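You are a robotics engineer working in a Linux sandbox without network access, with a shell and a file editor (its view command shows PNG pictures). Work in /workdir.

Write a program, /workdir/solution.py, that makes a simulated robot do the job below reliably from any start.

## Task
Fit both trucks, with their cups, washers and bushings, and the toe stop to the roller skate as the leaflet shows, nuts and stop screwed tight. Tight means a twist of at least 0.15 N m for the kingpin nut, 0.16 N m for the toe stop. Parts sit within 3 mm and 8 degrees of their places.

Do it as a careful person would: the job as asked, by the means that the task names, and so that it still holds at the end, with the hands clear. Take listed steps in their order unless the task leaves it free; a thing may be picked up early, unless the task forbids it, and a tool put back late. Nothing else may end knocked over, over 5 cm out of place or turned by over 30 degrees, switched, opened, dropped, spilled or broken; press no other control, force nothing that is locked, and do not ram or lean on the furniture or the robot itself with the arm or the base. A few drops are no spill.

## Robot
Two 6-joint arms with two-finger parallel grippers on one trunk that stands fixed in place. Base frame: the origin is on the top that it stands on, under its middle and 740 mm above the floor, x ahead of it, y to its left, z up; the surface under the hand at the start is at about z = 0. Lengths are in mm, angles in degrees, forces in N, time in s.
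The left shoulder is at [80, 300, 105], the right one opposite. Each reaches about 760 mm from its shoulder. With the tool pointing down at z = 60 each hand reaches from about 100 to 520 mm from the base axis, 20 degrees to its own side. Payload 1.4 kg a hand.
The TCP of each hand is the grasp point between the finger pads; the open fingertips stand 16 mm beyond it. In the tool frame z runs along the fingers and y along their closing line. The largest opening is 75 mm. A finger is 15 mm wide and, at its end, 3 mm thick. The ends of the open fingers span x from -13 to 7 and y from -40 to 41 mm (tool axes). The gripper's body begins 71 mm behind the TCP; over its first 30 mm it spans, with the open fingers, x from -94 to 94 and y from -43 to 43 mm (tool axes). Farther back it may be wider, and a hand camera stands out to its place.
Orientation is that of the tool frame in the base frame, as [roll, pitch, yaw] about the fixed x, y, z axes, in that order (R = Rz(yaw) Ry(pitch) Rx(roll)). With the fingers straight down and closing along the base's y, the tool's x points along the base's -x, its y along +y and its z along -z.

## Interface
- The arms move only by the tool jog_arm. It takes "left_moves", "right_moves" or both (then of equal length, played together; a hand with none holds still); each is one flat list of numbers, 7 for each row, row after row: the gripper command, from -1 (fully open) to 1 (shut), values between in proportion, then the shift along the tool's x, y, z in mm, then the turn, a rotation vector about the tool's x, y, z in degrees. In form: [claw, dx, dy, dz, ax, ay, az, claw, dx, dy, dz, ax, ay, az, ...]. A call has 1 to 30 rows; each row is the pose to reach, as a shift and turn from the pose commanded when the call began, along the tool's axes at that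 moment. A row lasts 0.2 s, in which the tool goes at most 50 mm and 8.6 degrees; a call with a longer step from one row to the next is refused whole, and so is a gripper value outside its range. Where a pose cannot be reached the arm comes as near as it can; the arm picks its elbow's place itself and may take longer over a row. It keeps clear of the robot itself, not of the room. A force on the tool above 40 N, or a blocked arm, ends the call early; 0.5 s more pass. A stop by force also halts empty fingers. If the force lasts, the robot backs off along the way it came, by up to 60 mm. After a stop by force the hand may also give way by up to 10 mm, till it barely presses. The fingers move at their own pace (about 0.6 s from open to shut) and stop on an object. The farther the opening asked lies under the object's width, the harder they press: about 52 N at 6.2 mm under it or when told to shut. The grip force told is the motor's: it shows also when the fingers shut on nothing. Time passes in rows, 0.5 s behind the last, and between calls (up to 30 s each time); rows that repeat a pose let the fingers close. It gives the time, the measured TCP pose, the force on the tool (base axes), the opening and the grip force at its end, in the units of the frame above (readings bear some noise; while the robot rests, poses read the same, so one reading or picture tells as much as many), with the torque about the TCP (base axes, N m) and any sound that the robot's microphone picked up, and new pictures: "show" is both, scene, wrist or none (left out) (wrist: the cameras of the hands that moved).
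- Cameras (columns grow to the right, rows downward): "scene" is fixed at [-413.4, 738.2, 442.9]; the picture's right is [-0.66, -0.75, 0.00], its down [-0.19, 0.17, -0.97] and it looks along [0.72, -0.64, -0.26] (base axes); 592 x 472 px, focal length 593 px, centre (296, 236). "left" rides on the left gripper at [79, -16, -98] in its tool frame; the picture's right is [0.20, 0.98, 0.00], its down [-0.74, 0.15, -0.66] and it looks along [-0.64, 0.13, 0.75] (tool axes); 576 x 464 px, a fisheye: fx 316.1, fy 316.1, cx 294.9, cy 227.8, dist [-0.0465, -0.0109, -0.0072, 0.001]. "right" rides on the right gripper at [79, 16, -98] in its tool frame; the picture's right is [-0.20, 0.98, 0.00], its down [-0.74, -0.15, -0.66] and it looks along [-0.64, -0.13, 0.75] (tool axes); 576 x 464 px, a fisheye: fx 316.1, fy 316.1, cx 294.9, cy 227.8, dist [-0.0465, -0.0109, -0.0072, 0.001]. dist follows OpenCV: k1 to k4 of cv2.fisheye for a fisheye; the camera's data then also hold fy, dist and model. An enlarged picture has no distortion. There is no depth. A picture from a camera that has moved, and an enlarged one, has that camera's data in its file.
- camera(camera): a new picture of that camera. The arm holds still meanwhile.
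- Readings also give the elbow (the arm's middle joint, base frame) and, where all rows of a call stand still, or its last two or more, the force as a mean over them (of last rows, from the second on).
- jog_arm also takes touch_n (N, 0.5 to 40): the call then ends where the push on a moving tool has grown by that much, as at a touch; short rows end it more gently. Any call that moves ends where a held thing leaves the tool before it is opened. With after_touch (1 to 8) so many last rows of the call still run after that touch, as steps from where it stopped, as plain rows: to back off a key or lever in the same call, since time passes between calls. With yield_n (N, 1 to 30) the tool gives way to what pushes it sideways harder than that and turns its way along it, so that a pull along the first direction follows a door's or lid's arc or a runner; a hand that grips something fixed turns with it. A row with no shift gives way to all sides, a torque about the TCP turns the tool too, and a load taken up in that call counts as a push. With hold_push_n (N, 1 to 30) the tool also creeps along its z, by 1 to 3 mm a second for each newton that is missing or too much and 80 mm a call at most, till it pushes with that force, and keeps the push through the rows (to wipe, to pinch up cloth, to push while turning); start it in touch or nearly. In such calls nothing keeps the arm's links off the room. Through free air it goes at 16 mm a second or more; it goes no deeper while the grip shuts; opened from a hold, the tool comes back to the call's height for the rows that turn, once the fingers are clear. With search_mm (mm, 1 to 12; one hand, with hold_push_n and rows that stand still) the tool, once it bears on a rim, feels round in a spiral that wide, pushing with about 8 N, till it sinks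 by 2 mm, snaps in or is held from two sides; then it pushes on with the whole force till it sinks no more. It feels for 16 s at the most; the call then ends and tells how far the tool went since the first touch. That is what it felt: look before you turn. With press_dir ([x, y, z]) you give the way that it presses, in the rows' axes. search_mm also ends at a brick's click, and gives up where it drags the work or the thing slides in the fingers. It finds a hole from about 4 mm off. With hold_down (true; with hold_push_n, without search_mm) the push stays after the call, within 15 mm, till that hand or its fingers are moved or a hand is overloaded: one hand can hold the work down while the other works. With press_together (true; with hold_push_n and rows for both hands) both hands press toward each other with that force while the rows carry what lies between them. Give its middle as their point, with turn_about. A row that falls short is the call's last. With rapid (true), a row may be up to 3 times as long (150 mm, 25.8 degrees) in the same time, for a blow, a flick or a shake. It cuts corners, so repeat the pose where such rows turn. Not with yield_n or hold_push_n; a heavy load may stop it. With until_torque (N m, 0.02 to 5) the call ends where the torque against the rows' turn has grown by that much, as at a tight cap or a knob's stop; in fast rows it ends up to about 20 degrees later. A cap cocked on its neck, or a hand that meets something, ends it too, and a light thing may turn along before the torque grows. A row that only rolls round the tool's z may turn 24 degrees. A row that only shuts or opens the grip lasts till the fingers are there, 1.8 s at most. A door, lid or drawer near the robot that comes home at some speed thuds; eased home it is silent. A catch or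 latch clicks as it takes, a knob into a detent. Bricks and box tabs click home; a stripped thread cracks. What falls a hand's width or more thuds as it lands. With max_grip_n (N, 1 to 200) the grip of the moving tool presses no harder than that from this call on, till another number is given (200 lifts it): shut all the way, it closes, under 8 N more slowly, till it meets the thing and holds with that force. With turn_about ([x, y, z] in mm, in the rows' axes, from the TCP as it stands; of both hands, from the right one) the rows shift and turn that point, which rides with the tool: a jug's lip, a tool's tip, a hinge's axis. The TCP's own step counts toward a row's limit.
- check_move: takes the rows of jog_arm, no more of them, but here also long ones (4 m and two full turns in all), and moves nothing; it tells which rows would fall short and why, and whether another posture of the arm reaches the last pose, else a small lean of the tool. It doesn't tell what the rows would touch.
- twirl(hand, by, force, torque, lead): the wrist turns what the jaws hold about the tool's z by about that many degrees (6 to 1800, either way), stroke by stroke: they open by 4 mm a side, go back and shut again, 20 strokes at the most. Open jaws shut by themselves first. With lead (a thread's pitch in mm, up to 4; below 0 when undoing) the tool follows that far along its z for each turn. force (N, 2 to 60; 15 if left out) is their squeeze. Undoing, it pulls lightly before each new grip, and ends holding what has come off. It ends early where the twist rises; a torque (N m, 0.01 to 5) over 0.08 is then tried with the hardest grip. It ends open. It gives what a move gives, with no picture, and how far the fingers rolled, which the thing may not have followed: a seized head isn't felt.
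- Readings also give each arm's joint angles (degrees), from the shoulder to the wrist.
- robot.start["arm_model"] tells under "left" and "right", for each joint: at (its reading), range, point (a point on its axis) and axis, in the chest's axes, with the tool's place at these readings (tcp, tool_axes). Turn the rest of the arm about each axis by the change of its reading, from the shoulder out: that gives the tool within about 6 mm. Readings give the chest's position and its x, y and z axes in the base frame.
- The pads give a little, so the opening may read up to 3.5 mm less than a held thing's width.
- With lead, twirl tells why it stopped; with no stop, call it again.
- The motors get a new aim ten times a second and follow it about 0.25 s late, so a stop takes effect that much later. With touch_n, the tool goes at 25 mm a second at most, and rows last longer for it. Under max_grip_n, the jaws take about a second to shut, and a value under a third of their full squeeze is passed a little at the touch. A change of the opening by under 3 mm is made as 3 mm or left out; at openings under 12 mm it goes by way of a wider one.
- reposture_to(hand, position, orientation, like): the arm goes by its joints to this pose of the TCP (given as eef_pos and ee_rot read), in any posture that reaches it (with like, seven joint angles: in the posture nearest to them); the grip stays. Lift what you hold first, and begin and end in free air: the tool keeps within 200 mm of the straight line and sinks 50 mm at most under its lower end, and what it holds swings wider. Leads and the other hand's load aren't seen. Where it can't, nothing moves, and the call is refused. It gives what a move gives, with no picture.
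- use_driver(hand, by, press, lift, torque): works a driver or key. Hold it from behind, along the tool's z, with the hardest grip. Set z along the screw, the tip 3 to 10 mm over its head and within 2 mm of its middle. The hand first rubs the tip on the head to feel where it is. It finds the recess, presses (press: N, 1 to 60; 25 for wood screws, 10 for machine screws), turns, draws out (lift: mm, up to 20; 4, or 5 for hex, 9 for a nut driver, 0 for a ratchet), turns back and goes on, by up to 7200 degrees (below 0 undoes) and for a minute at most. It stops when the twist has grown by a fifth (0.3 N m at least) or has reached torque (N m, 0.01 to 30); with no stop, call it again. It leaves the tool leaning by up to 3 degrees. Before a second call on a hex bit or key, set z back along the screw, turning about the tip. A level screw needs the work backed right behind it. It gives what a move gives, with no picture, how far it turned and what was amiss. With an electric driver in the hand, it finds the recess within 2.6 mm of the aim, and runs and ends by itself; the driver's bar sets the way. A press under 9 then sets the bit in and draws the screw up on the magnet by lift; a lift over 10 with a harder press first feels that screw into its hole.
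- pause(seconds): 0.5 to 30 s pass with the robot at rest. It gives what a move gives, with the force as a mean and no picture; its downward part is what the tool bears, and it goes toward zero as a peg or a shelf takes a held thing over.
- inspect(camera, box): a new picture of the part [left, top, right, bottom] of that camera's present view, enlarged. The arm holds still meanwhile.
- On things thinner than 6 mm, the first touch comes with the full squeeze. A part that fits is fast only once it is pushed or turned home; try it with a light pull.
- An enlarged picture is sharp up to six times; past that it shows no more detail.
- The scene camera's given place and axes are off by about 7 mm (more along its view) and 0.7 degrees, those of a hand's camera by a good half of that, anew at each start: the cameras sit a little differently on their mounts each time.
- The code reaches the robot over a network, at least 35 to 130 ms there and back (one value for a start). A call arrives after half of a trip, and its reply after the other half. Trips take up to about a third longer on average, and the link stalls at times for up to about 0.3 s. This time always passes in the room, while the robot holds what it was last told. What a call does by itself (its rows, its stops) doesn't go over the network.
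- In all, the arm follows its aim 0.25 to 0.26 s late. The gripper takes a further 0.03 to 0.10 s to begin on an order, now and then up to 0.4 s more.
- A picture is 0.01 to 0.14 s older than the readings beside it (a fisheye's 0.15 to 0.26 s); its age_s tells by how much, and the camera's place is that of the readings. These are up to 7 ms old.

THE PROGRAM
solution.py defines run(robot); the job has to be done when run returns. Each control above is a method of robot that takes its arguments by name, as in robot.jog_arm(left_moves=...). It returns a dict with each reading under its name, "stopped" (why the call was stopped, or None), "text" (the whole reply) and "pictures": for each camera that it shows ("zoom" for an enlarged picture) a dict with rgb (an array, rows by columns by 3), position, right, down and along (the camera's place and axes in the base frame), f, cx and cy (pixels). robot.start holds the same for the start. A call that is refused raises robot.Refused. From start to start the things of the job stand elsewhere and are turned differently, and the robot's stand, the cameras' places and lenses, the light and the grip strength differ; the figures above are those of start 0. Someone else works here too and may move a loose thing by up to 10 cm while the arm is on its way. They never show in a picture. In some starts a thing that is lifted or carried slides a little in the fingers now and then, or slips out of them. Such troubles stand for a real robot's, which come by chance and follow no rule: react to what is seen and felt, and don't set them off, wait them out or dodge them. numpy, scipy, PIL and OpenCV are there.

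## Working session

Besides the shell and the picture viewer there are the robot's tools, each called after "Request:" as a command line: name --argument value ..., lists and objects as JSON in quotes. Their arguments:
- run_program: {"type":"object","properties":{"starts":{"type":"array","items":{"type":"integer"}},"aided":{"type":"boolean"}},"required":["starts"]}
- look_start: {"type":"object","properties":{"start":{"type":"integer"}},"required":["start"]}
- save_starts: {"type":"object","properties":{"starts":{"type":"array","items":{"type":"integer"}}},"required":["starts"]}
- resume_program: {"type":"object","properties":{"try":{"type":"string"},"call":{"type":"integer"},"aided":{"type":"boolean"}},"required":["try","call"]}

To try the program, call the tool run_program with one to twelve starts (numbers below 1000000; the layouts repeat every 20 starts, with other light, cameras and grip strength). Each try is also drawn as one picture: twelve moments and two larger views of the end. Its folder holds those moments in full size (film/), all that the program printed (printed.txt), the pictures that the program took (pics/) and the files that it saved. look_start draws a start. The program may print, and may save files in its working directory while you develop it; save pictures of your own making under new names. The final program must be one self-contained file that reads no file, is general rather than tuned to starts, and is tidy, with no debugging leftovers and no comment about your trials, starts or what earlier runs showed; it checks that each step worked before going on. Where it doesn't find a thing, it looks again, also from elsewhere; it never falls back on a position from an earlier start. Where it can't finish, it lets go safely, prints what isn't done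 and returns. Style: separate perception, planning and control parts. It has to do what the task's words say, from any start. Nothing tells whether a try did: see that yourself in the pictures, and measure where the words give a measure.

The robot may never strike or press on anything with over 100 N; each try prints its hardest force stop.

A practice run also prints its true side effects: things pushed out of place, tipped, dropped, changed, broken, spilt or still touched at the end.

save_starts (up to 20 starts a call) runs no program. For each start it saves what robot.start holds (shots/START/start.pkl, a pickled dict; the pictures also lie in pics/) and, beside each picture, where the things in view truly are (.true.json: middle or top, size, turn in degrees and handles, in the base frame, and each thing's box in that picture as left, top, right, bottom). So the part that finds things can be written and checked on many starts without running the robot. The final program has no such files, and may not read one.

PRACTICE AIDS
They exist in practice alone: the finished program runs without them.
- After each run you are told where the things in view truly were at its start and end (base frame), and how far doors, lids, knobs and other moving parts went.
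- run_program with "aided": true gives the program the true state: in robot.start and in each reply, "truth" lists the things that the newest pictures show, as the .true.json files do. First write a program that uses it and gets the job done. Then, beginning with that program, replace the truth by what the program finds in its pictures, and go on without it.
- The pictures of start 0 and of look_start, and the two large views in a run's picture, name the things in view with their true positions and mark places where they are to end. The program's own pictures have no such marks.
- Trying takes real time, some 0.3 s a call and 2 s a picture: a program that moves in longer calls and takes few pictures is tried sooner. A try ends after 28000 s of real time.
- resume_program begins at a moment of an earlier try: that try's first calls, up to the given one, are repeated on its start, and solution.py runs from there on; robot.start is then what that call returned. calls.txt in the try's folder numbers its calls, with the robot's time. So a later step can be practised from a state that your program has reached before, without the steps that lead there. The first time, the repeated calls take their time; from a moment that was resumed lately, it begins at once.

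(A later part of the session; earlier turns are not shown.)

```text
truly, at the end (base frame, mm): cushion washer middle [317.0, 56.0, 208.0], turned 170.0 degrees; skate truck middle [317.0, 70.0, 223.0], turned 87.0 degrees; pivot cup middle [316.0, -47.0, 211.0], turned 91.0 degrees; cushion washer middle [316.0, -11.0, 208.0], turned -112.0 degrees; yellow bushing middle [317.0, -11.0, 215.0], turned 145.0 degrees; skate truck middle [316.0, -24.0, 223.0], turned -91.0 degrees; kingpin nut middle [317.0, -11.0, 246.0], turned -20.0 degrees; kingpin nut middle [317.0, 57.0, 246.0], turned 44.0 degrees; toe stop middle [317.0, -83.0, 232.0], turned 68.0 degrees; skate leaflet middle [578.0, 293.0, 133.0], turned -92.0 degrees; right wheel of the rear truck middle [262.0, 83.0, 233.0], turned to -43.9 degrees (shut 0.0, open 360.0); left wheel of the rear truck middle [372.0, 78.0, 233.0], turned to -66.2 degrees (shut 0.0, open 360.0); right wheel of the front truck middle [371.0, -36.0, 233.0], turned to -1.5 degrees (shut 0.0, open 360.0); roller skate middle [317.0, 15.0, 132.0], turned -90.0 degrees; left wheel of the front truck middle [261.0, -33.0, 233.0], turned to -1.5 degrees (shut 0.0, open 360.0); skate kit board middle [318.0, 18.0, 21.0], turned -90.0 degrees
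truly, parts that move: left wheel of the rear truck turns from 0 (shut) to 360 (open) degrees: -29.4 at the start, -67.1 to -29.4 on the way, -66.2 at the end; right wheel of the front truck turns from 0 (shut) to 360 (open) degrees: -0 at the start, -1.5 to 0.1 on the way, -1.5 at the end; left wheel of the front truck turns from 0 (shut) to 360 (open) degrees: -0 at the start, -1.5 to 0.1 on the way, -1.5 at the end; right wheel of the rear truck turns from 0 (shut) to 360 (open) degrees: -5.7 at the start, -47.4 to -5.6 on the way, -43.9 at the end
Fitting the rear truck: the left arm was stopped: stopped in row 5 (left hand): the held thing left the tool; the commanded pose is now the measured one.
Fitting the front upper bushing: a bushing lies otherwise than it seemed.
The rear nut is down and holds a twist of 0.28 N m.
The front nut is down and holds a twist of 0.35 N m.
The toe stop is down and holds a twist of 0.50 N m.
All parts are fitted and tight.

start 209: the program ran to its end; ended at 1293 s after 748 calls; force stops 0; side effects: none; picture: runs/026_start209/film.png
truly, at the start (base frame, mm): pivot cup middle [329.0, -133.0, 20.0], turned -8.0 degrees; cushion washer middle [273.0, 313.0, 23.0], turned -90.0 degrees; yellow bushing middle [228.0, 318.0, 11.0], turned -157.0 degrees; skate truck middle [413.0, 303.0, 32.0], turned 90.0 degrees; yellow bushing middle [321.0, 368.0, 18.0], turned -90.0 degrees; cushion washer middle [273.0, 368.0, 23.0], turned -90.0 degrees; pivot cup middle [255.0, 180.0, 20.0], turned -15.0 degrees; cushion washer middle [273.0, -177.0, 23.0], turned -90.0 degrees; yellow bushing middle [321.0, -177.0, 18.0], turned -90.0 degrees; skate truck middle [450.0, -213.0, 26.0], turned -72.0 degrees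; yellow bushing middle [321.0, -232.0, 18.0], turned -90.0 degrees; cushion washer middle [273.0, -232.0, 23.0], turned -90.0 degrees; kingpin nut middle [312.0, 317.0, 18.0], turned 156.0 degrees; kingpin nut middle [241.0, 82.0, 18.0], turned -103.0 degrees; toe stop middle [245.0, -84.0, 31.0], turned -172.0 degrees; right wheel of the rear truck middle [358.0, 314.0, 42.0], turned to -0.0 degrees (shut 0.0, open 360.0)
truly, at the end (base frame, mm): pivot cup middle [368.0, 3.0, 211.0], turned -22.0 degrees; yellow bushing middle [369.0, 39.0, 232.0], turned -27.0 degrees; skate truck middle [369.0, 119.0, 223.0], turned 89.0 degrees; yellow bushing middle [368.0, 107.0, 215.0], turned -99.0 degrees; cushion washer middle [368.0, 107.0, 208.0], turned 152.0 degrees; pivot cup middle [369.0, 143.0, 211.0], turned -93.0 degrees; skate truck middle [368.0, 26.0, 223.0], turned -92.0 degrees; yellow bushing middle [369.0, 39.0, 215.0], turned -108.0 degrees; cushion washer middle [368.0, 39.0, 208.0], turned -127.0 degrees; kingpin nut middle [368.0, 39.0, 246.0], turned -156.0 degrees; toe stop middle [368.0, -33.0, 232.0], turned -93.0 degrees; right wheel of the rear truck middle [314.0, 132.0, 233.0], turned to -1.0 degrees (shut 0.0, open 360.0); left wheel of the rear truck middle [424.0, 129.0, 233.0], turned to -1.0 degrees (shut 0.0, open 360.0); roller skate middle [368.0, 66.0, 132.0], turned -90.0 degrees; skate leaflet middle [618.0, 323.0, 133.0], turned -90.0 degrees; skate kit board middle [368.0, 68.0, 21.0], turned -90.0 degrees
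truly, parts that move: right wheel of the rear truck turns from 0 (shut) to 360 (open) degrees: -0 at the start, -1 to -0 on the way, -1 at the end; left wheel of the front truck turns from 0 (shut) to 360 (open) degrees: -7.3 at the start, -8.9 to -0.2 on the way, -0.2 at the end; left wheel of the rear truck turns from 0 (shut) to 360 (open) degrees: -0 at the start, -1 to -0 on the way, -1 at the end; right wheel of the front truck turns from 0 (shut) to 360 (open) degrees: -7.3 at the start, -16.6 to -7 on the way, -16.6 at the end
Fitting the front upper bushing: a bushing lies otherwise than it seemed.
The rear nut is down and holds a twist of 0.34 N m.
The front nut is down and holds a twist of 0.32 N m.
The toe stop is down and holds a twist of 0.40 N m.
All parts are fitted and tight.

start 214: the program ran to its end; ended at 1545 s after 936 calls; force stops 0; side effects: none; picture: runs/026_start214/film.png
truly, at the start (base frame, mm): pivot cup middle [285.0, -4.0, 20.0], turned -73.0 degrees; cushion washer middle [273.0, 163.0, 23.0], turned -90.0 degrees; yellow bushing middle [280.0, -55.0, 18.0], turned 29.0 degrees; skate truck middle [442.0, 205.0, 26.0], turned 88.0 degrees; yellow bushing middle [338.0, 265.0, 10.0], turned 166.0 degrees; cushion washer middle [273.0, 218.0, 23.0], turned -90.0 degrees; pivot cup middle [284.0, -119.0, 20.0], turned -22.0 degrees; cushion washer middle [273.0, -327.0, 23.0], turned -90.0 degrees; yellow bushing middle [384.0, -411.0, 18.0], turned 114.0 degrees; skate truck middle [451.0, -337.0, 26.0], turned -10.0 degrees; yellow bushing middle [218.0, -301.0, 10.0], turned 78.0 degrees; cushion washer middle [273.0, -382.0, 23.0], turned -90.0 degrees; kingpin nut middle [224.0, -189.0,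 10.0], turned 89.0 degrees; kingpin nut middle [268.0, 98.0, 18.0], turned -90.0 degrees; toe stop middle [273.0, -257.0, 35.0], turned -90.0 degrees; right wheel of the front truck middle [466.0, -284.0, 39.0], turned to -7.4 degrees (shut 0.0, open 360.0)
truly, at the end (base frame, mm): pivot cup middle [368.0, -6.0, 211.0], turned -155.0 degrees; cushion washer middle [367.0, -43.0, 240.0], turned -39.0 degrees; yellow bushing middle [368.0, -112.0, 215.0], turned 56.0 degrees; skate truck middle [368.0, -30.0, 223.0], turned 89.0 degrees; yellow bushing middle [367.0, -43.0, 232.0], turned 62.0 degrees; cushion washer middle [367.0, -111.0, 240.0], turned -63.0 degrees; pivot cup middle [367.0, -147.0, 211.0], turned -16.0 degrees; skate truck middle [366.0, -124.0, 223.0], turned -90.0 degrees; yellow bushing middle [367.0, -111.0, 232.0], turned 126.0 degrees; cushion washer middle [368.0, -111.0, 208.0], turned -104.0 degrees; kingpin nut middle [367.0, -111.0, 246.0], turned -138.0 degrees; kingpin nut middle [368.0, -43.0, 246.0], turned -151.0 degrees; toe stop middle [367.0, -183.0, 232.0], turned -109.0 degrees; left wheel of the front truck middle [311.0, -134.0, 233.0], turned to -26.8 degrees (shut 0.0, open 360.0); right wheel of the front truck middle [421.0, -135.0, 233.0], turned to -16.2 degrees (shut 0.0, open 360.0); roller skate middle [367.0, -84.0, 132.0], turned -90.0 degrees
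truly, parts that move: right wheel of the front truck turns from 0 (shut) to 360 (open) degrees: -7.4 at the start, -16.3 to -6.8 on the way, -16.2 at the end; right wheel of the rear truck turns from 0 (shut) to 360 (open) degrees: -8.3 at the start, -14.2 to 0.7 on the way, -14.2 at the end; left wheel of the front truck turns from 0 (shut) to 360 (open) degrees: -7.4 at the start, -26.9 to -6.8 on the way, -26.8 at the end; left wheel of the rear truck turns from 0 (shut) to 360 (open) degrees: -8.3 at the start, -50.8 to -8.3 on the way, -50.8 at the end
Fitting the rear truck: the right arm was stopped: stopped in row 4 (right hand): the held thing left the tool; the commanded pose is now the measured one.
The rear nut is down and holds a twist of 0.25 N m.
Fitting the front nut: the right arm was stopped: out of reach.
Fitting the front nut: the right arm was stopped: out of reach.
The front nut is down and holds a twist of 0.30 N m.
The toe stop is down and holds a twist of 0.43 N m.
All parts are fitted and tight.

start 215: the program ran to its end; ended at 1593 s after 981 calls; force stops 0; side effects: none; picture: runs/026_start215/film.png
truly, at the start (base frame, mm): pivot cup middle [209.0, 73.0, 20.0], turned -150.0 degrees; yellow bushing middle [170.0, 305.0, 10.0], turned 69.0 degrees; skate truck middle [403.0, 283.0, 26.0], turned -108.0 degrees; yellow bushing middle [268.0, 135.0, 18.0], turned -12.0 degrees; cushion washer middle [223.0, 268.0, 23.0], turned -90.0 degrees; pivot cup middle [295.0, -289.0, 20.0], turned 53.0 degrees; cushion washer middle [223.0, -277.0, 23.0], turned -90.0 degrees; yellow bushing middle [266.0, -174.0, 18.0], turned 147.0 degrees; skate truck middle [366.0, -341.0, 26.0], turned -87.0 degrees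; yellow bushing middle [265.0, -218.0, 18.0], turned -44.0 degrees; cushion washer middle [223.0, -332.0, 23.0], turned -90.0 degrees; kingpin nut middle [204.0, 146.0, 18.0], turned -162.0 degrees; kingpin nut middle [199.0, -27.0, 18.0], turned 89.0 degrees; toe stop middle [124.0, -198.0, 19.0], turned -170.0 degrees; left wheel of the rear truck middle [349.0, 296.0, 39.0], turned to -10.7 degrees (shut 0.0, open 360.0); right wheel of the front truck middle [421.0, -344.0, 39.0], turned to -1.0 degrees (shut 0.0, open 360.0)
truly, at the end (base frame, mm): pivot cup middle [318.0, 44.0, 211.0], turned 107.0 degrees; cushion washer middle [317.0, 7.0, 208.0], turned -172.0 degrees; yellow bushing middle [317.0, -61.0, 232.0], turned 155.0 degrees; skate truck middle [319.0, 21.0, 223.0], turned 89.0 degrees; yellow bushing middle [318.0, 8.0, 215.0], turned 34.0 degrees; cushion washer middle [318.0, -60.0, 240.0], turned -36.0 degrees; pivot cup middle [317.0, -96.0, 211.0], turned 147.0 degrees; yellow bushing middle [318.0, 8.0, 232.0], turned 128.0 degrees; skate truck middle [317.0, -73.0, 223.0], turned -92.0 degrees; yellow bushing middle [317.0, -61.0, 215.0], turned -74.0 degrees; cushion washer middle [317.0, -60.0, 208.0], turned 19.0 degrees; kingpin nut middle [317.0, -60.0, 246.0], turned 99.0 degrees; kingpin nut middle [318.0, 8.0, 246.0], turned 130.0 degrees; toe stop middle [317.0, -132.0, 232.0], turned 153.0 degrees; right wheel of the front truck middle [372.0, -85.0, 233.0], turned to -13.6 degrees (shut 0.0, open 360.0); skate leaflet middle [573.0, 240.0, 133.0], turned -89.0 degrees
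truly, parts that move: left wheel of the rear truck turns from 0 (shut) to 360 (open) degrees: -10.7 at the start, -46.6 to -10.7 on the way, -21.7 at the end; right wheel of the front truck turns from 0 (shut) to 360 (open) degrees: -1 at the start, -18.4 to -0.2 on the way, -13.6 at the end; left wheel of the front truck turns from 0 (shut) to 360 (open) degrees: -1 at the start, -3.6 to -0.1 on the way, -3.6 at the end; right wheel of the rear truck turns from 0 (shut) to 360 (open) degrees: -10.7 at the start, -458.6 to -10.4 on the way, -433.9 at the end
Fitting the rear truck: the left arm was stopped: stopped in row 21 (left hand): the held thing left the tool; the commanded pose is now the measured one.
Fitting the rear truck: a truck lay where it can't be gripped.
Fitting the rear truck: a truck lies otherwise than it seemed.
Fitting the front upper washer: the left arm was stopped: stopped in row 8 (left hand): the held thing left the tool; the commanded pose is now the measured one.
Fitting the front upper washer: a washer was moved.
Fitting the front upper washer: the left hand doesn't hold the part as it should.
Fitting the front upper washer: a washer lies otherwise than it seemed.
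Fitting the rear nut: the left arm was stopped: stopped in row 5 (left hand): the held thing left the tool; the commanded pose is now the measured one.
The rear nut is down and holds a twist of 0.27 N m.
The front nut is down and holds a twist of 0.30 N m.
Fitting the toe stop: a toe stop lies otherwise than it seemed.
The toe stop is down and holds a twist of 0.36 N m.
All parts are fitted and tight.

start 217: the program ran to its end; ended at 1293 s after 716 calls; force stops 0; side effects: none; picture: runs/026_start217/film.png
truly, at the start (base frame, mm): pivot cup middle [253.0, 368.0, 7.0], turned -4.0 degrees; cushion washer middle [223.0, 263.0, 23.0], turned -90.0 degrees; skate truck middle [374.0, 365.0, 21.0], turned -137.0 degrees; cushion washer middle [223.0, 318.0, 23.0], turned -90.0 degrees; pivot cup middle [257.0, 204.0, 20.0], turned 176.0 degrees; cushion washer middle [223.0, -227.0, 23.0], turned -90.0 degrees; yellow bushing middle [373.0, -328.0, 10.0], turned 0.0 degrees; skate truck middle [363.0, -227.0, 32.0], turned -90.0 degrees; yellow bushing middle [309.0, -289.0, 18.0], turned -43.0 degrees; cushion washer middle [223.0, -282.0, 23.0], turned -90.0 degrees; kingpin nut middle [225.0, 22.0, 18.0], turned -121.0 degrees; kingpin nut middle [178.0, -14.0, 11.0], turned 45.0 degrees; toe stop middle [125.0, -155.0, 19.0], turned -8.0 degrees; right wheel of the rear truck middle [408.0, 324.0, 40.0], turned to -20.0 degrees (shut 0.0, open 360.0); right wheel of the front truck middle [418.0, -238.0, 42.0], turned to -0.0 degrees (shut 0.0, open 360.0); left wheel of the front truck middle [308.0, -238.0, 42.0], turned to -0.0 degrees (shut 0.0, open 360.0)
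truly, at the end (base frame, mm): pivot cup middle [317.0, -47.0, 211.0], turned -108.0 degrees; cushion washer middle [318.0, 57.0, 208.0], turned -179.0 degrees; skate truck middle [319.0, 70.0, 223.0], turned 88.0 degrees; yellow bushing middle [318.0, 57.0, 215.0], turned 39.0 degrees; cushion washer middle [318.0, -10.0, 208.0], turned -139.0 degrees; yellow bushing middle [318.0, -11.0, 232.0], turned -161.0 degrees; skate truck middle [318.0, -23.0, 223.0], turned -92.0 degrees; yellow bushing middle [317.0, -11.0, 215.0], turned -79.0 degrees; kingpin nut middle [318.0, 57.0, 246.0], turned -137.0 degrees; kingpin nut middle [318.0, -11.0, 246.0], turned -42.0 degrees; toe stop middle [318.0, -83.0, 232.0], turned 14.0 degrees; skate leaflet middle [576.0, 271.0, 133.0], turned -88.0 degrees; right wheel of the rear truck middle [264.0, 83.0, 233.0], turned to -9.8 degrees (shut 0.0, open 360.0); left wheel of the rear truck middle [374.0, 79.0, 233.0], turned to -0.5 degrees (shut 0.0, open 360.0); right wheel of the front truck middle [372.0, -36.0, 233.0], turned to -1.4 degrees (shut 0.0, open 360.0); roller skate middle [318.0, 15.0, 132.0], turned -90.0 degrees
truly, parts that move: right wheel of the rear truck turns from 0 (shut) to 360 (open) degrees: -20 at the start, -20.7 to -9.6 on the way, -9.8 at the end; right wheel of the front truck turns from 0 (shut) to 360 (open) degrees: -0 at the start, -1.4 to -0 on the way, -1.4 at the end; left wheel of the front truck turns from 0 (shut) to 360 (open) degrees: -0 at the start, -1.4 to -0 on the way, -1.4 at the end; left wheel of the rear truck turns from 0 (shut) to 360 (open) degrees: -0.3 at the start, -1 to -0.3 on the way, -0.5 at the end
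The rear nut is down and holds a twist of 0.45 N m.
The front nut is down and holds a twist of 0.26 N m.
Fitting the toe stop: a toe stop lies otherwise than it seemed.
The toe stop is down and holds a twist of 0.64 N m.
All parts are fitted and tight.

start 218: the program ran to its end; ended at 1457 s after 836 calls; force stops 0; side effects: none; picture: runs/026_start218/film.png
truly, at the start (base frame, mm): pivot cup middle [167.0, -113.0, 7.0], turned 91.0 degrees; cushion washer middle [223.0, 163.0, 23.0], turned -90.0 degrees; yellow bushing middle [271.0, 81.0, 18.0], turned 124.0 degrees; skate truck middle [377.0, 243.0, 22.0], turned -1.0 degrees; yellow bushing middle [270.0, 199.0, 18.0], turned -134.0 degrees; cushion washer middle [223.0, 218.0, 23.0], turned -90.0 degrees; pivot cup middle [228.0, -85.0, 20.0], turned -175.0 degrees; cushion washer middle [223.0, -327.0, 23.0], turned -90.0 degrees; yellow bushing middle [178.0, -341.0, 11.0], turned 155.0 degrees; skate truck middle [414.0, -438.0, 21.0], turned 139.0 degrees; yellow bushing middle [366.0, -338.0, 20.0], turned -70.0 degrees; cushion washer middle [223.0, -382.0, 23.0], turned -90.0 degrees; kingpin nut middle [212.0, -193.0, 18.0], turned 68.0 degrees; kingpin nut middle [196.0, 74.0, 18.0], turned 19.0 degrees; toe stop middle [276.0, -331.0, 31.0], turned 44.0 degrees; right wheel of the rear truck middle [387.0, 299.0, 28.0], turned to -4.3 degrees (shut 0.0, open 360.0)
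truly, at the end (base frame, mm): pivot cup middle [316.0, -147.0, 211.0], turned -97.0 degrees; skate truck middle [317.0, -30.0, 223.0], turned 88.0 degrees; yellow bushing middle [317.0, -43.0, 232.0], turned 129.0 degrees; pivot cup middle [317.0, -7.0, 211.0], turned 131.0 degrees; cushion washer middle [317.0, -110.0, 240.0], turned -115.0 degrees; yellow bushing middle [317.0, -110.0, 232.0], turned 140.0 degrees; skate truck middle [317.0, -124.0, 223.0], turned -92.0 degrees; yellow bushing middle [318.0, -111.0, 215.0], turned -116.0 degrees; cushion washer middle [317.0, -111.0, 208.0], turned 32.0 degrees; kingpin nut middle [317.0, -111.0, 246.0], turned 155.0 degrees; kingpin nut middle [317.0, -43.0, 246.0], turned 110.0 degrees; toe stop middle [317.0, -183.0, 232.0], turned 33.0 degrees; right wheel of the front truck middle [371.0, -137.0, 233.0], turned to -30.9 degrees (shut 0.0, open 360.0); left wheel of the front truck middle [261.0, -132.0, 233.0], turned to 11.1 degrees (shut 0.0, open 360.0); roller skate middle [317.0, -84.0, 132.0], turned -90.0 degrees; skate leaflet middle [580.0, 188.0, 133.0], turned -89.0 degrees
truly, parts that move: right wheel of the rear truck turns from 0 (shut) to 360 (open) degrees: -4.3 at the start, -10.7 to -4.1 on the way, -10.7 at the end; left wheel of the front truck turns from 0 (shut) to 360 (open) degrees: -29.6 at the start, -34.2 to 11.1 on the way, 11.1 at the end; left wheel of the rear truck turns from 0 (shut) to 360 (open) degrees: -25.5 at the start, -30.6 to -25.5 on the way, -30.6 at the end; right wheel of the front truck turns from 0 (shut) to 360 (open) degrees: -11.6 at the start, -31 to -11.6 on the way, -30.9 at the end
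Fitting the front truck: a truck lies otherwise than it seemed.
Fitting the front truck: a truck lies otherwise than it seemed.
Fitting the front upper bushing: a bushing lay where it can't be gripped.
The rear nut is down and holds a twist of 0.31 N m.
The front nut is down and holds a twist of 0.24 N m.
Fitting the toe stop: the right arm was stopped: stopped in row 3 (right hand): the held thing left the tool; the commanded pose is now the measured one.
Fitting the toe stop: the right hand doesn't hold the part as it should.
Fitting the toe stop: the right arm was stopped: stopped in row 3 (right hand): the held thing left the tool; the commanded pose is now the measured one.
Fitting the toe stop: the right hand doesn't hold the part as it should.
Fitting the toe stop: a toe stop was moved.
The toe stop is down and holds a twist of 0.55 N m.
All parts are fitted and tight.

start 219: the program ran to its end; ended at 1413 s after 847 calls; force stops 0; side effects: none; picture: runs/026_start219/film.png
truly, at the start (base frame, mm): pivot cup middle [155.0, 132.0, 20.0], turned -141.0 degrees; skate truck middle [264.0, 347.0, 27.0], turned 27.0 degrees; yellow bushing middle [234.0, 266.0, 18.0], turned 3.0 degrees; cushion washer middle [173.0, 268.0, 23.0], turned -90.0 degrees; pivot cup middle [161.0, -15.0, 20.0], turned -150.0 degrees; cushion washer middle [173.0, -277.0, 23.0], turned -90.0 degrees; yellow bushing middle [177.0, -93.0, 18.0], turned 107.0 degrees; skate truck middle [392.0, -305.0, 22.0], turned -88.0 degrees; yellow bushing middle [149.0, -235.0, 18.0], turned -166.0 degrees; cushion washer middle [173.0, -332.0, 23.0], turned -90.0 degrees; kingpin nut middle [168.0, 88.0, 18.0], turned -90.0 degrees; toe stop middle [275.0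, -283.0, 31.0], turned 113.0 degrees; left wheel of the front truck middle [339.0, -312.0, 40.0], turned to -26.5 degrees (shut 0.0, open 360.0); right wheel of the front truck middle [448.0, -313.0, 28.0], turned to -5.1 degrees (shut 0.0, open 360.0); left wheel of the rear truck middle [301.0, 305.0, 38.0], turned to 18.0 degrees (shut 0.0, open 360.0); skate leaflet middle [523.0, 260.0, 133.0], turned -92.0 degrees
truly, at the end (base frame, mm): pivot cup middle [268.0, -97.0, 211.0], turned 151.0 degrees; cushion washer middle [268.0, 6.0, 208.0], turned -168.0 degrees; yellow bushing middle [267.0, 7.0, 232.0], turned 102.0 degrees; skate truck middle [268.0, 20.0, 223.0], turned 89.0 degrees; yellow bushing middle [267.0, -60.0, 215.0], turned -110.0 degrees; cushion washer middle [268.0, -61.0, 208.0], turned -139.0 degrees; pivot cup middle [267.0, 43.0, 211.0], turned -139.0 degrees; cushion washer middle [267.0, 6.0, 240.0], turned -68.0 degrees; yellow bushing middle [268.0, 7.0, 215.0], turned 150.0 degrees; skate truck middle [268.0, -73.0, 223.0], turned -92.0 degrees; yellow bushing middle [267.0, -61.0, 232.0], turned -143.0 degrees; cushion washer middle [267.0, -61.0, 240.0], turned 42.0 degrees; kingpin nut middle [268.0, 7.0, 246.0], turned -121.0 degrees; kingpin nut middle [268.0, -61.0, 246.0], turned 122.0 degrees; toe stop middle [267.0, -133.0, 232.0], turned 111.0 degrees; skate leaflet middle [523.0, 260.0, 133.0], turned -92.0 degrees
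truly, parts that move: left wheel of the front truck turns from 0 (shut) to 360 (open) degrees: -26.5 at the start, -26.5 to -25 on the way, -25.1 at the end; right wheel of the front truck turns from 0 (shut) to 360 (open) degrees: -5.1 at the start, -5.3 to -1 on the way, -1 at the end; left wheel of the rear truck turns from 0 (shut) to 360 (open) degrees: 18 at the start, 18 to 126.1 on the way, 94.4 at the end; right wheel of the rear truck turns from 0 (shut) to 360 (open) degrees: 7.8 at the start, 7.8 to 80.1 on the way, 59 at the end
Fitting the rear truck: a truck lies otherwise than it seemed.
Fitting the front upper washer: the right arm was stopped: out of reach.
Fitting the rear nut: the left arm was stopped: stopped in row 6 (left hand): the held thing left the tool; the commanded pose is now the measured one.
The rear nut is down and holds a twist of 0.33 N m.
The front nut is down and holds a twist of 0.26 N m.
The toe stop is down and holds a twist of 0.59 N m.
All parts are fitted and tight.

start 222: the program ran to its end; ended at 1340 s after 817 calls; force stops 0; side effects: none; picture: runs/026_start222/film.png
truly, at the start (base frame, mm): pivot cup middle [273.0, 96.0, 20.0], turned 69.0 degrees; cushion washer middle [273.0, 263.0, 23.0], turned -90.0 degrees; yellow bushing middle [275.0, 218.0, 18.0], turned 66.0 degrees; skate truck middle [413.0, 253.0, 32.0], turned 90.0 degrees; yellow bushing middle [328.0, 339.0, 18.0], turned 39.0 degrees; cushion washer middle [273.0, 318.0, 23.0], turned -90.0 degrees; pivot cup middle [285.0, -95.0, 20.0], turned -113.0 degrees; cushion washer middle [273.0, -227.0, 23.0], turned -90.0 degrees; yellow bushing middle [426.0, -349.0, 6.0], turned 151.0 degrees; skate truck middle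 [413.0, -227.0, 32.0], turned -90.0 degrees; yellow bushing middle [219.0, -263.0, 10.0], turned 102.0 degrees; cushion washer middle [273.0, -282.0, 23.0], turned -90.0 degrees; kingpin nut middle [240.0, 44.0, 18.0], turned -85.0 degrees; kingpin nut middle [258.0, 158.0, 18.0], turned -23.0 degrees; toe stop middle [261.0, -34.0, 31.0], turned 54.0 degrees; right wheel of the rear truck middle [358.0, 264.0, 42.0], turned to -0.0 degrees (shut 0.0, open 360.0)
truly, at the end (base frame, mm): pivot cup middle [368.0, 93.0, 211.0], turned 10.0 degrees; yellow bushing middle [368.0, 57.0, 215.0], turned -19.0 degrees; skate truck middle [368.0, 70.0, 223.0], turned 88.0 degrees; cushion washer middle [369.0, 57.0, 240.0], turned -71.0 degrees; pivot cup middle [367.0, -47.0, 211.0], turned -93.0 degrees; cushion washer middle [367.0, -11.0, 208.0], turned 4.0 degrees; yellow bushing middle [368.0, -11.0, 215.0], turned -168.0 degrees; skate truck middle [367.0, -24.0, 223.0], turned -91.0 degrees; yellow bushing middle [367.0, -11.0, 232.0], turned 108.0 degrees; cushion washer middle [367.0, -11.0, 240.0], turned -119.0 degrees; kingpin nut middle [368.0, -11.0, 246.0], turned -128.0 degrees; kingpin nut middle [368.0, 57.0, 246.0], turned -127.0 degrees; toe stop middle [367.0, -83.0, 232.0], turned 133.0 degrees; right wheel of the rear truck middle [313.0, 83.0, 233.0], turned to 69.8 degrees (shut 0.0, open 360.0); left wheel of the rear truck middle [423.0, 79.0, 233.0], turned to 74.8 degrees (shut 0.0, open 360.0); skate leaflet middle [624.0, 284.0, 133.0], turned -89.0 degrees
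truly, parts that move: right wheel of the rear truck turns from 0 (shut) to 360 (open) degrees: -0 at the start, -0.1 to 69.8 on the way, 69.8 at the end; left wheel of the front truck turns from 0 (shut) to 360 (open) degrees: -0 at the start, -0.3 to 5.6 on the way, 5.6 at the end; right wheel of the front truck turns from 0 (shut) to 360 (open) degrees: -0 at the start, -0.3 to -0 on the way, -0.3 at the end; left wheel of the rear truck turns from 0 (shut) to 360 (open) degrees: -0 at the start, -0.1 to 77.6 on the way, 74.8 at the end
Fitting the rear truck: the left arm was stopped: stopped in row 5 (left hand): the held thing left the tool; the commanded pose is now the measured one.
Fitting the rear truck: a truck lies otherwise than it seemed.
The rear nut is down and holds a twist of 0.46 N m.
The front nut is down and holds a twist of 0.42 N m.
The toe stop is down and holds a twist of 0.72 N m.
All parts are fitted and tight.

start 224: the program ran to its end; ended at 1215 s after 732 calls; force stops 0; side effects: none; picture: runs/026_start224/film.png
truly, at the start (base frame, mm): pivot cup middle [304.0, 222.0, 20.0], turned -16.0 degrees; cushion washer middle [273.0, 313.0, 23.0], turned -90.0 degrees; yellow bushing middle [327.0, 264.0, 18.0], turned -51.0 degrees; skate truck middle [472.0, 354.0, 26.0], turned -155.0 degrees; yellow bushing middle [214.0, 381.0, 6.0], turned -68.0 degrees; cushion washer middle [273.0, 368.0, 23.0], turned -90.0 degrees; pivot cup middle [429.0, -256.0, 20.0], turned 179.0 degrees; cushion washer middle [273.0, -177.0, 23.0], turned -90.0 degrees; yellow bushing middle [211.0, -109.0, 6.0], turned -121.0 degrees; skate truck middle [413.0, -177.0, 32.0], turned -90.0 degrees; yellow bushing middle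 [251.0, -1.0, 18.0], turned 175.0 degrees; cushion washer middle [273.0, -232.0, 23.0], turned -90.0 degrees; kingpin nut middle [265.0, 259.0, 18.0], turned 117.0 degrees; kingpin nut middle [242.0, 57.0, 18.0], turned 34.0 degrees; toe stop middle [308.0, -87.0, 31.0], turned 12.0 degrees; right wheel of the rear truck middle [490.0, 302.0, 39.0], turned to -7.8 degrees (shut 0.0, open 360.0)
truly, at the end (base frame, mm): cushion washer middle [368.0, 40.0, 208.0], turned -61.0 degrees; yellow bushing middle [368.0, 106.0, 215.0], turned -5.0 degrees; skate truck middle [368.0, 120.0, 223.0], turned 89.0 degrees; cushion washer middle [368.0, 106.0, 208.0], turned 157.0 degrees; pivot cup middle [367.0, 3.0, 211.0], turned 171.0 degrees; yellow bushing middle [368.0, 39.0, 232.0], turned -63.0 degrees; skate truck middle [368.0, 26.0, 223.0], turned -92.0 degrees; yellow bushing middle [369.0, 39.0, 215.0], turned 148.0 degrees; kingpin nut middle [368.0, 39.0, 246.0], turned 169.0 degrees; toe stop middle [368.0, -33.0, 232.0], turned 14.0 degrees; right wheel of the rear truck middle [313.0, 132.0, 233.0], turned to -40.0 degrees (shut 0.0, open 360.0); left wheel of the rear truck middle [423.0, 129.0, 233.0], turned to -41.7 degrees (shut 0.0, open 360.0); roller skate middle [368.0, 65.0, 132.0], turned -90.0 degrees; skate leaflet middle [620.0, 397.0, 133.0], turned -91.0 degrees; skate kit board middle [368.0, 68.0, 21.0], turned -90.0 degrees; left wheel of the front truck middle [312.0, 17.0, 233.0], turned to -1.4 degrees (shut 0.0, open 360.0)
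truly, parts that move: right wheel of the rear truck turns from 0 (shut) to 360 (open) degrees: -7.8 at the start, -40 to -6.4 on the way, -40 at the end; left wheel of the front truck turns from 0 (shut) to 360 (open) degrees: -0 at the start, -1.4 to -0 on the way, -1.4 at the end; left wheel of the rear truck turns from 0 (shut) to 360 (open) degrees: -7.8 at the start, -41.7 to -7.8 on the way, -41.7 at the end; right wheel of the front truck turns from 0 (shut) to 360 (open) degrees: -0 at the start, -1.4 to -0 on the way, -1.4 at the end
Fitting the rear truck: a truck lies otherwise than it seemed.
Fitting the front truck: a truck lies otherwise than it seemed.
The rear nut is down and holds a twist of 0.57 N m.
The front nut is down and holds a twist of 0.33 N m.
The toe stop is down and holds a twist of 0.63 N m.
All parts are fitted and tight.
```

```bash
cd /workdir && cmp solution.py old/final_v1.py && echo same && wc solution.py && ls runs | tail -15 && ls runs/026_start207 runs/026_start207/film && cat mont.py
```

```text
same
  2448  15199 123762 solution.py
025_start116
025_start79
025_start99
026_start200
026_start201
026_start207
026_start208
026_start209
026_start214
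026_start215
026_start217
026_start218
026_start219
026_start222
026_start224
runs/026_start207:
calls.txt
film
film.png
pics
printed.txt
solution.py

runs/026_start207/film:
00_0s.png
01_35s.png
02_84s.png
03_126s.png
04_186s.png
05_294s.png
06_410s.png
07_639s.png
08_753s.png
09_888s.png
10_1098s.png
11_1245s.png
import sys
from PIL import Image
def mont(files,out,cols=3,scale=1.0):
    ims=[Image.open(f).convert('RGB') if isinstance(f,str) else Image.fromarray(f) for f in files]
    ims=[m.resize((int(m.width*scale),int(m.height*scale)),Image.LANCZOS) for m in ims]
    w=max(m.width for m in ims);h=max(m.height for m in ims)
    rows=(len(ims)+cols-1)//cols
    W=Image.new('RGB',(w*cols,h*rows))
    for i,m in enumerate(ims): W.paste(m,(w*(i%cols),h*(i//cols)))
    W.save(out)
if __name__=='__main__':
    mont(sys.argv[3:],'/workdir/pics/m.png',int(sys.argv[1]),float(sys.argv[2]))
```

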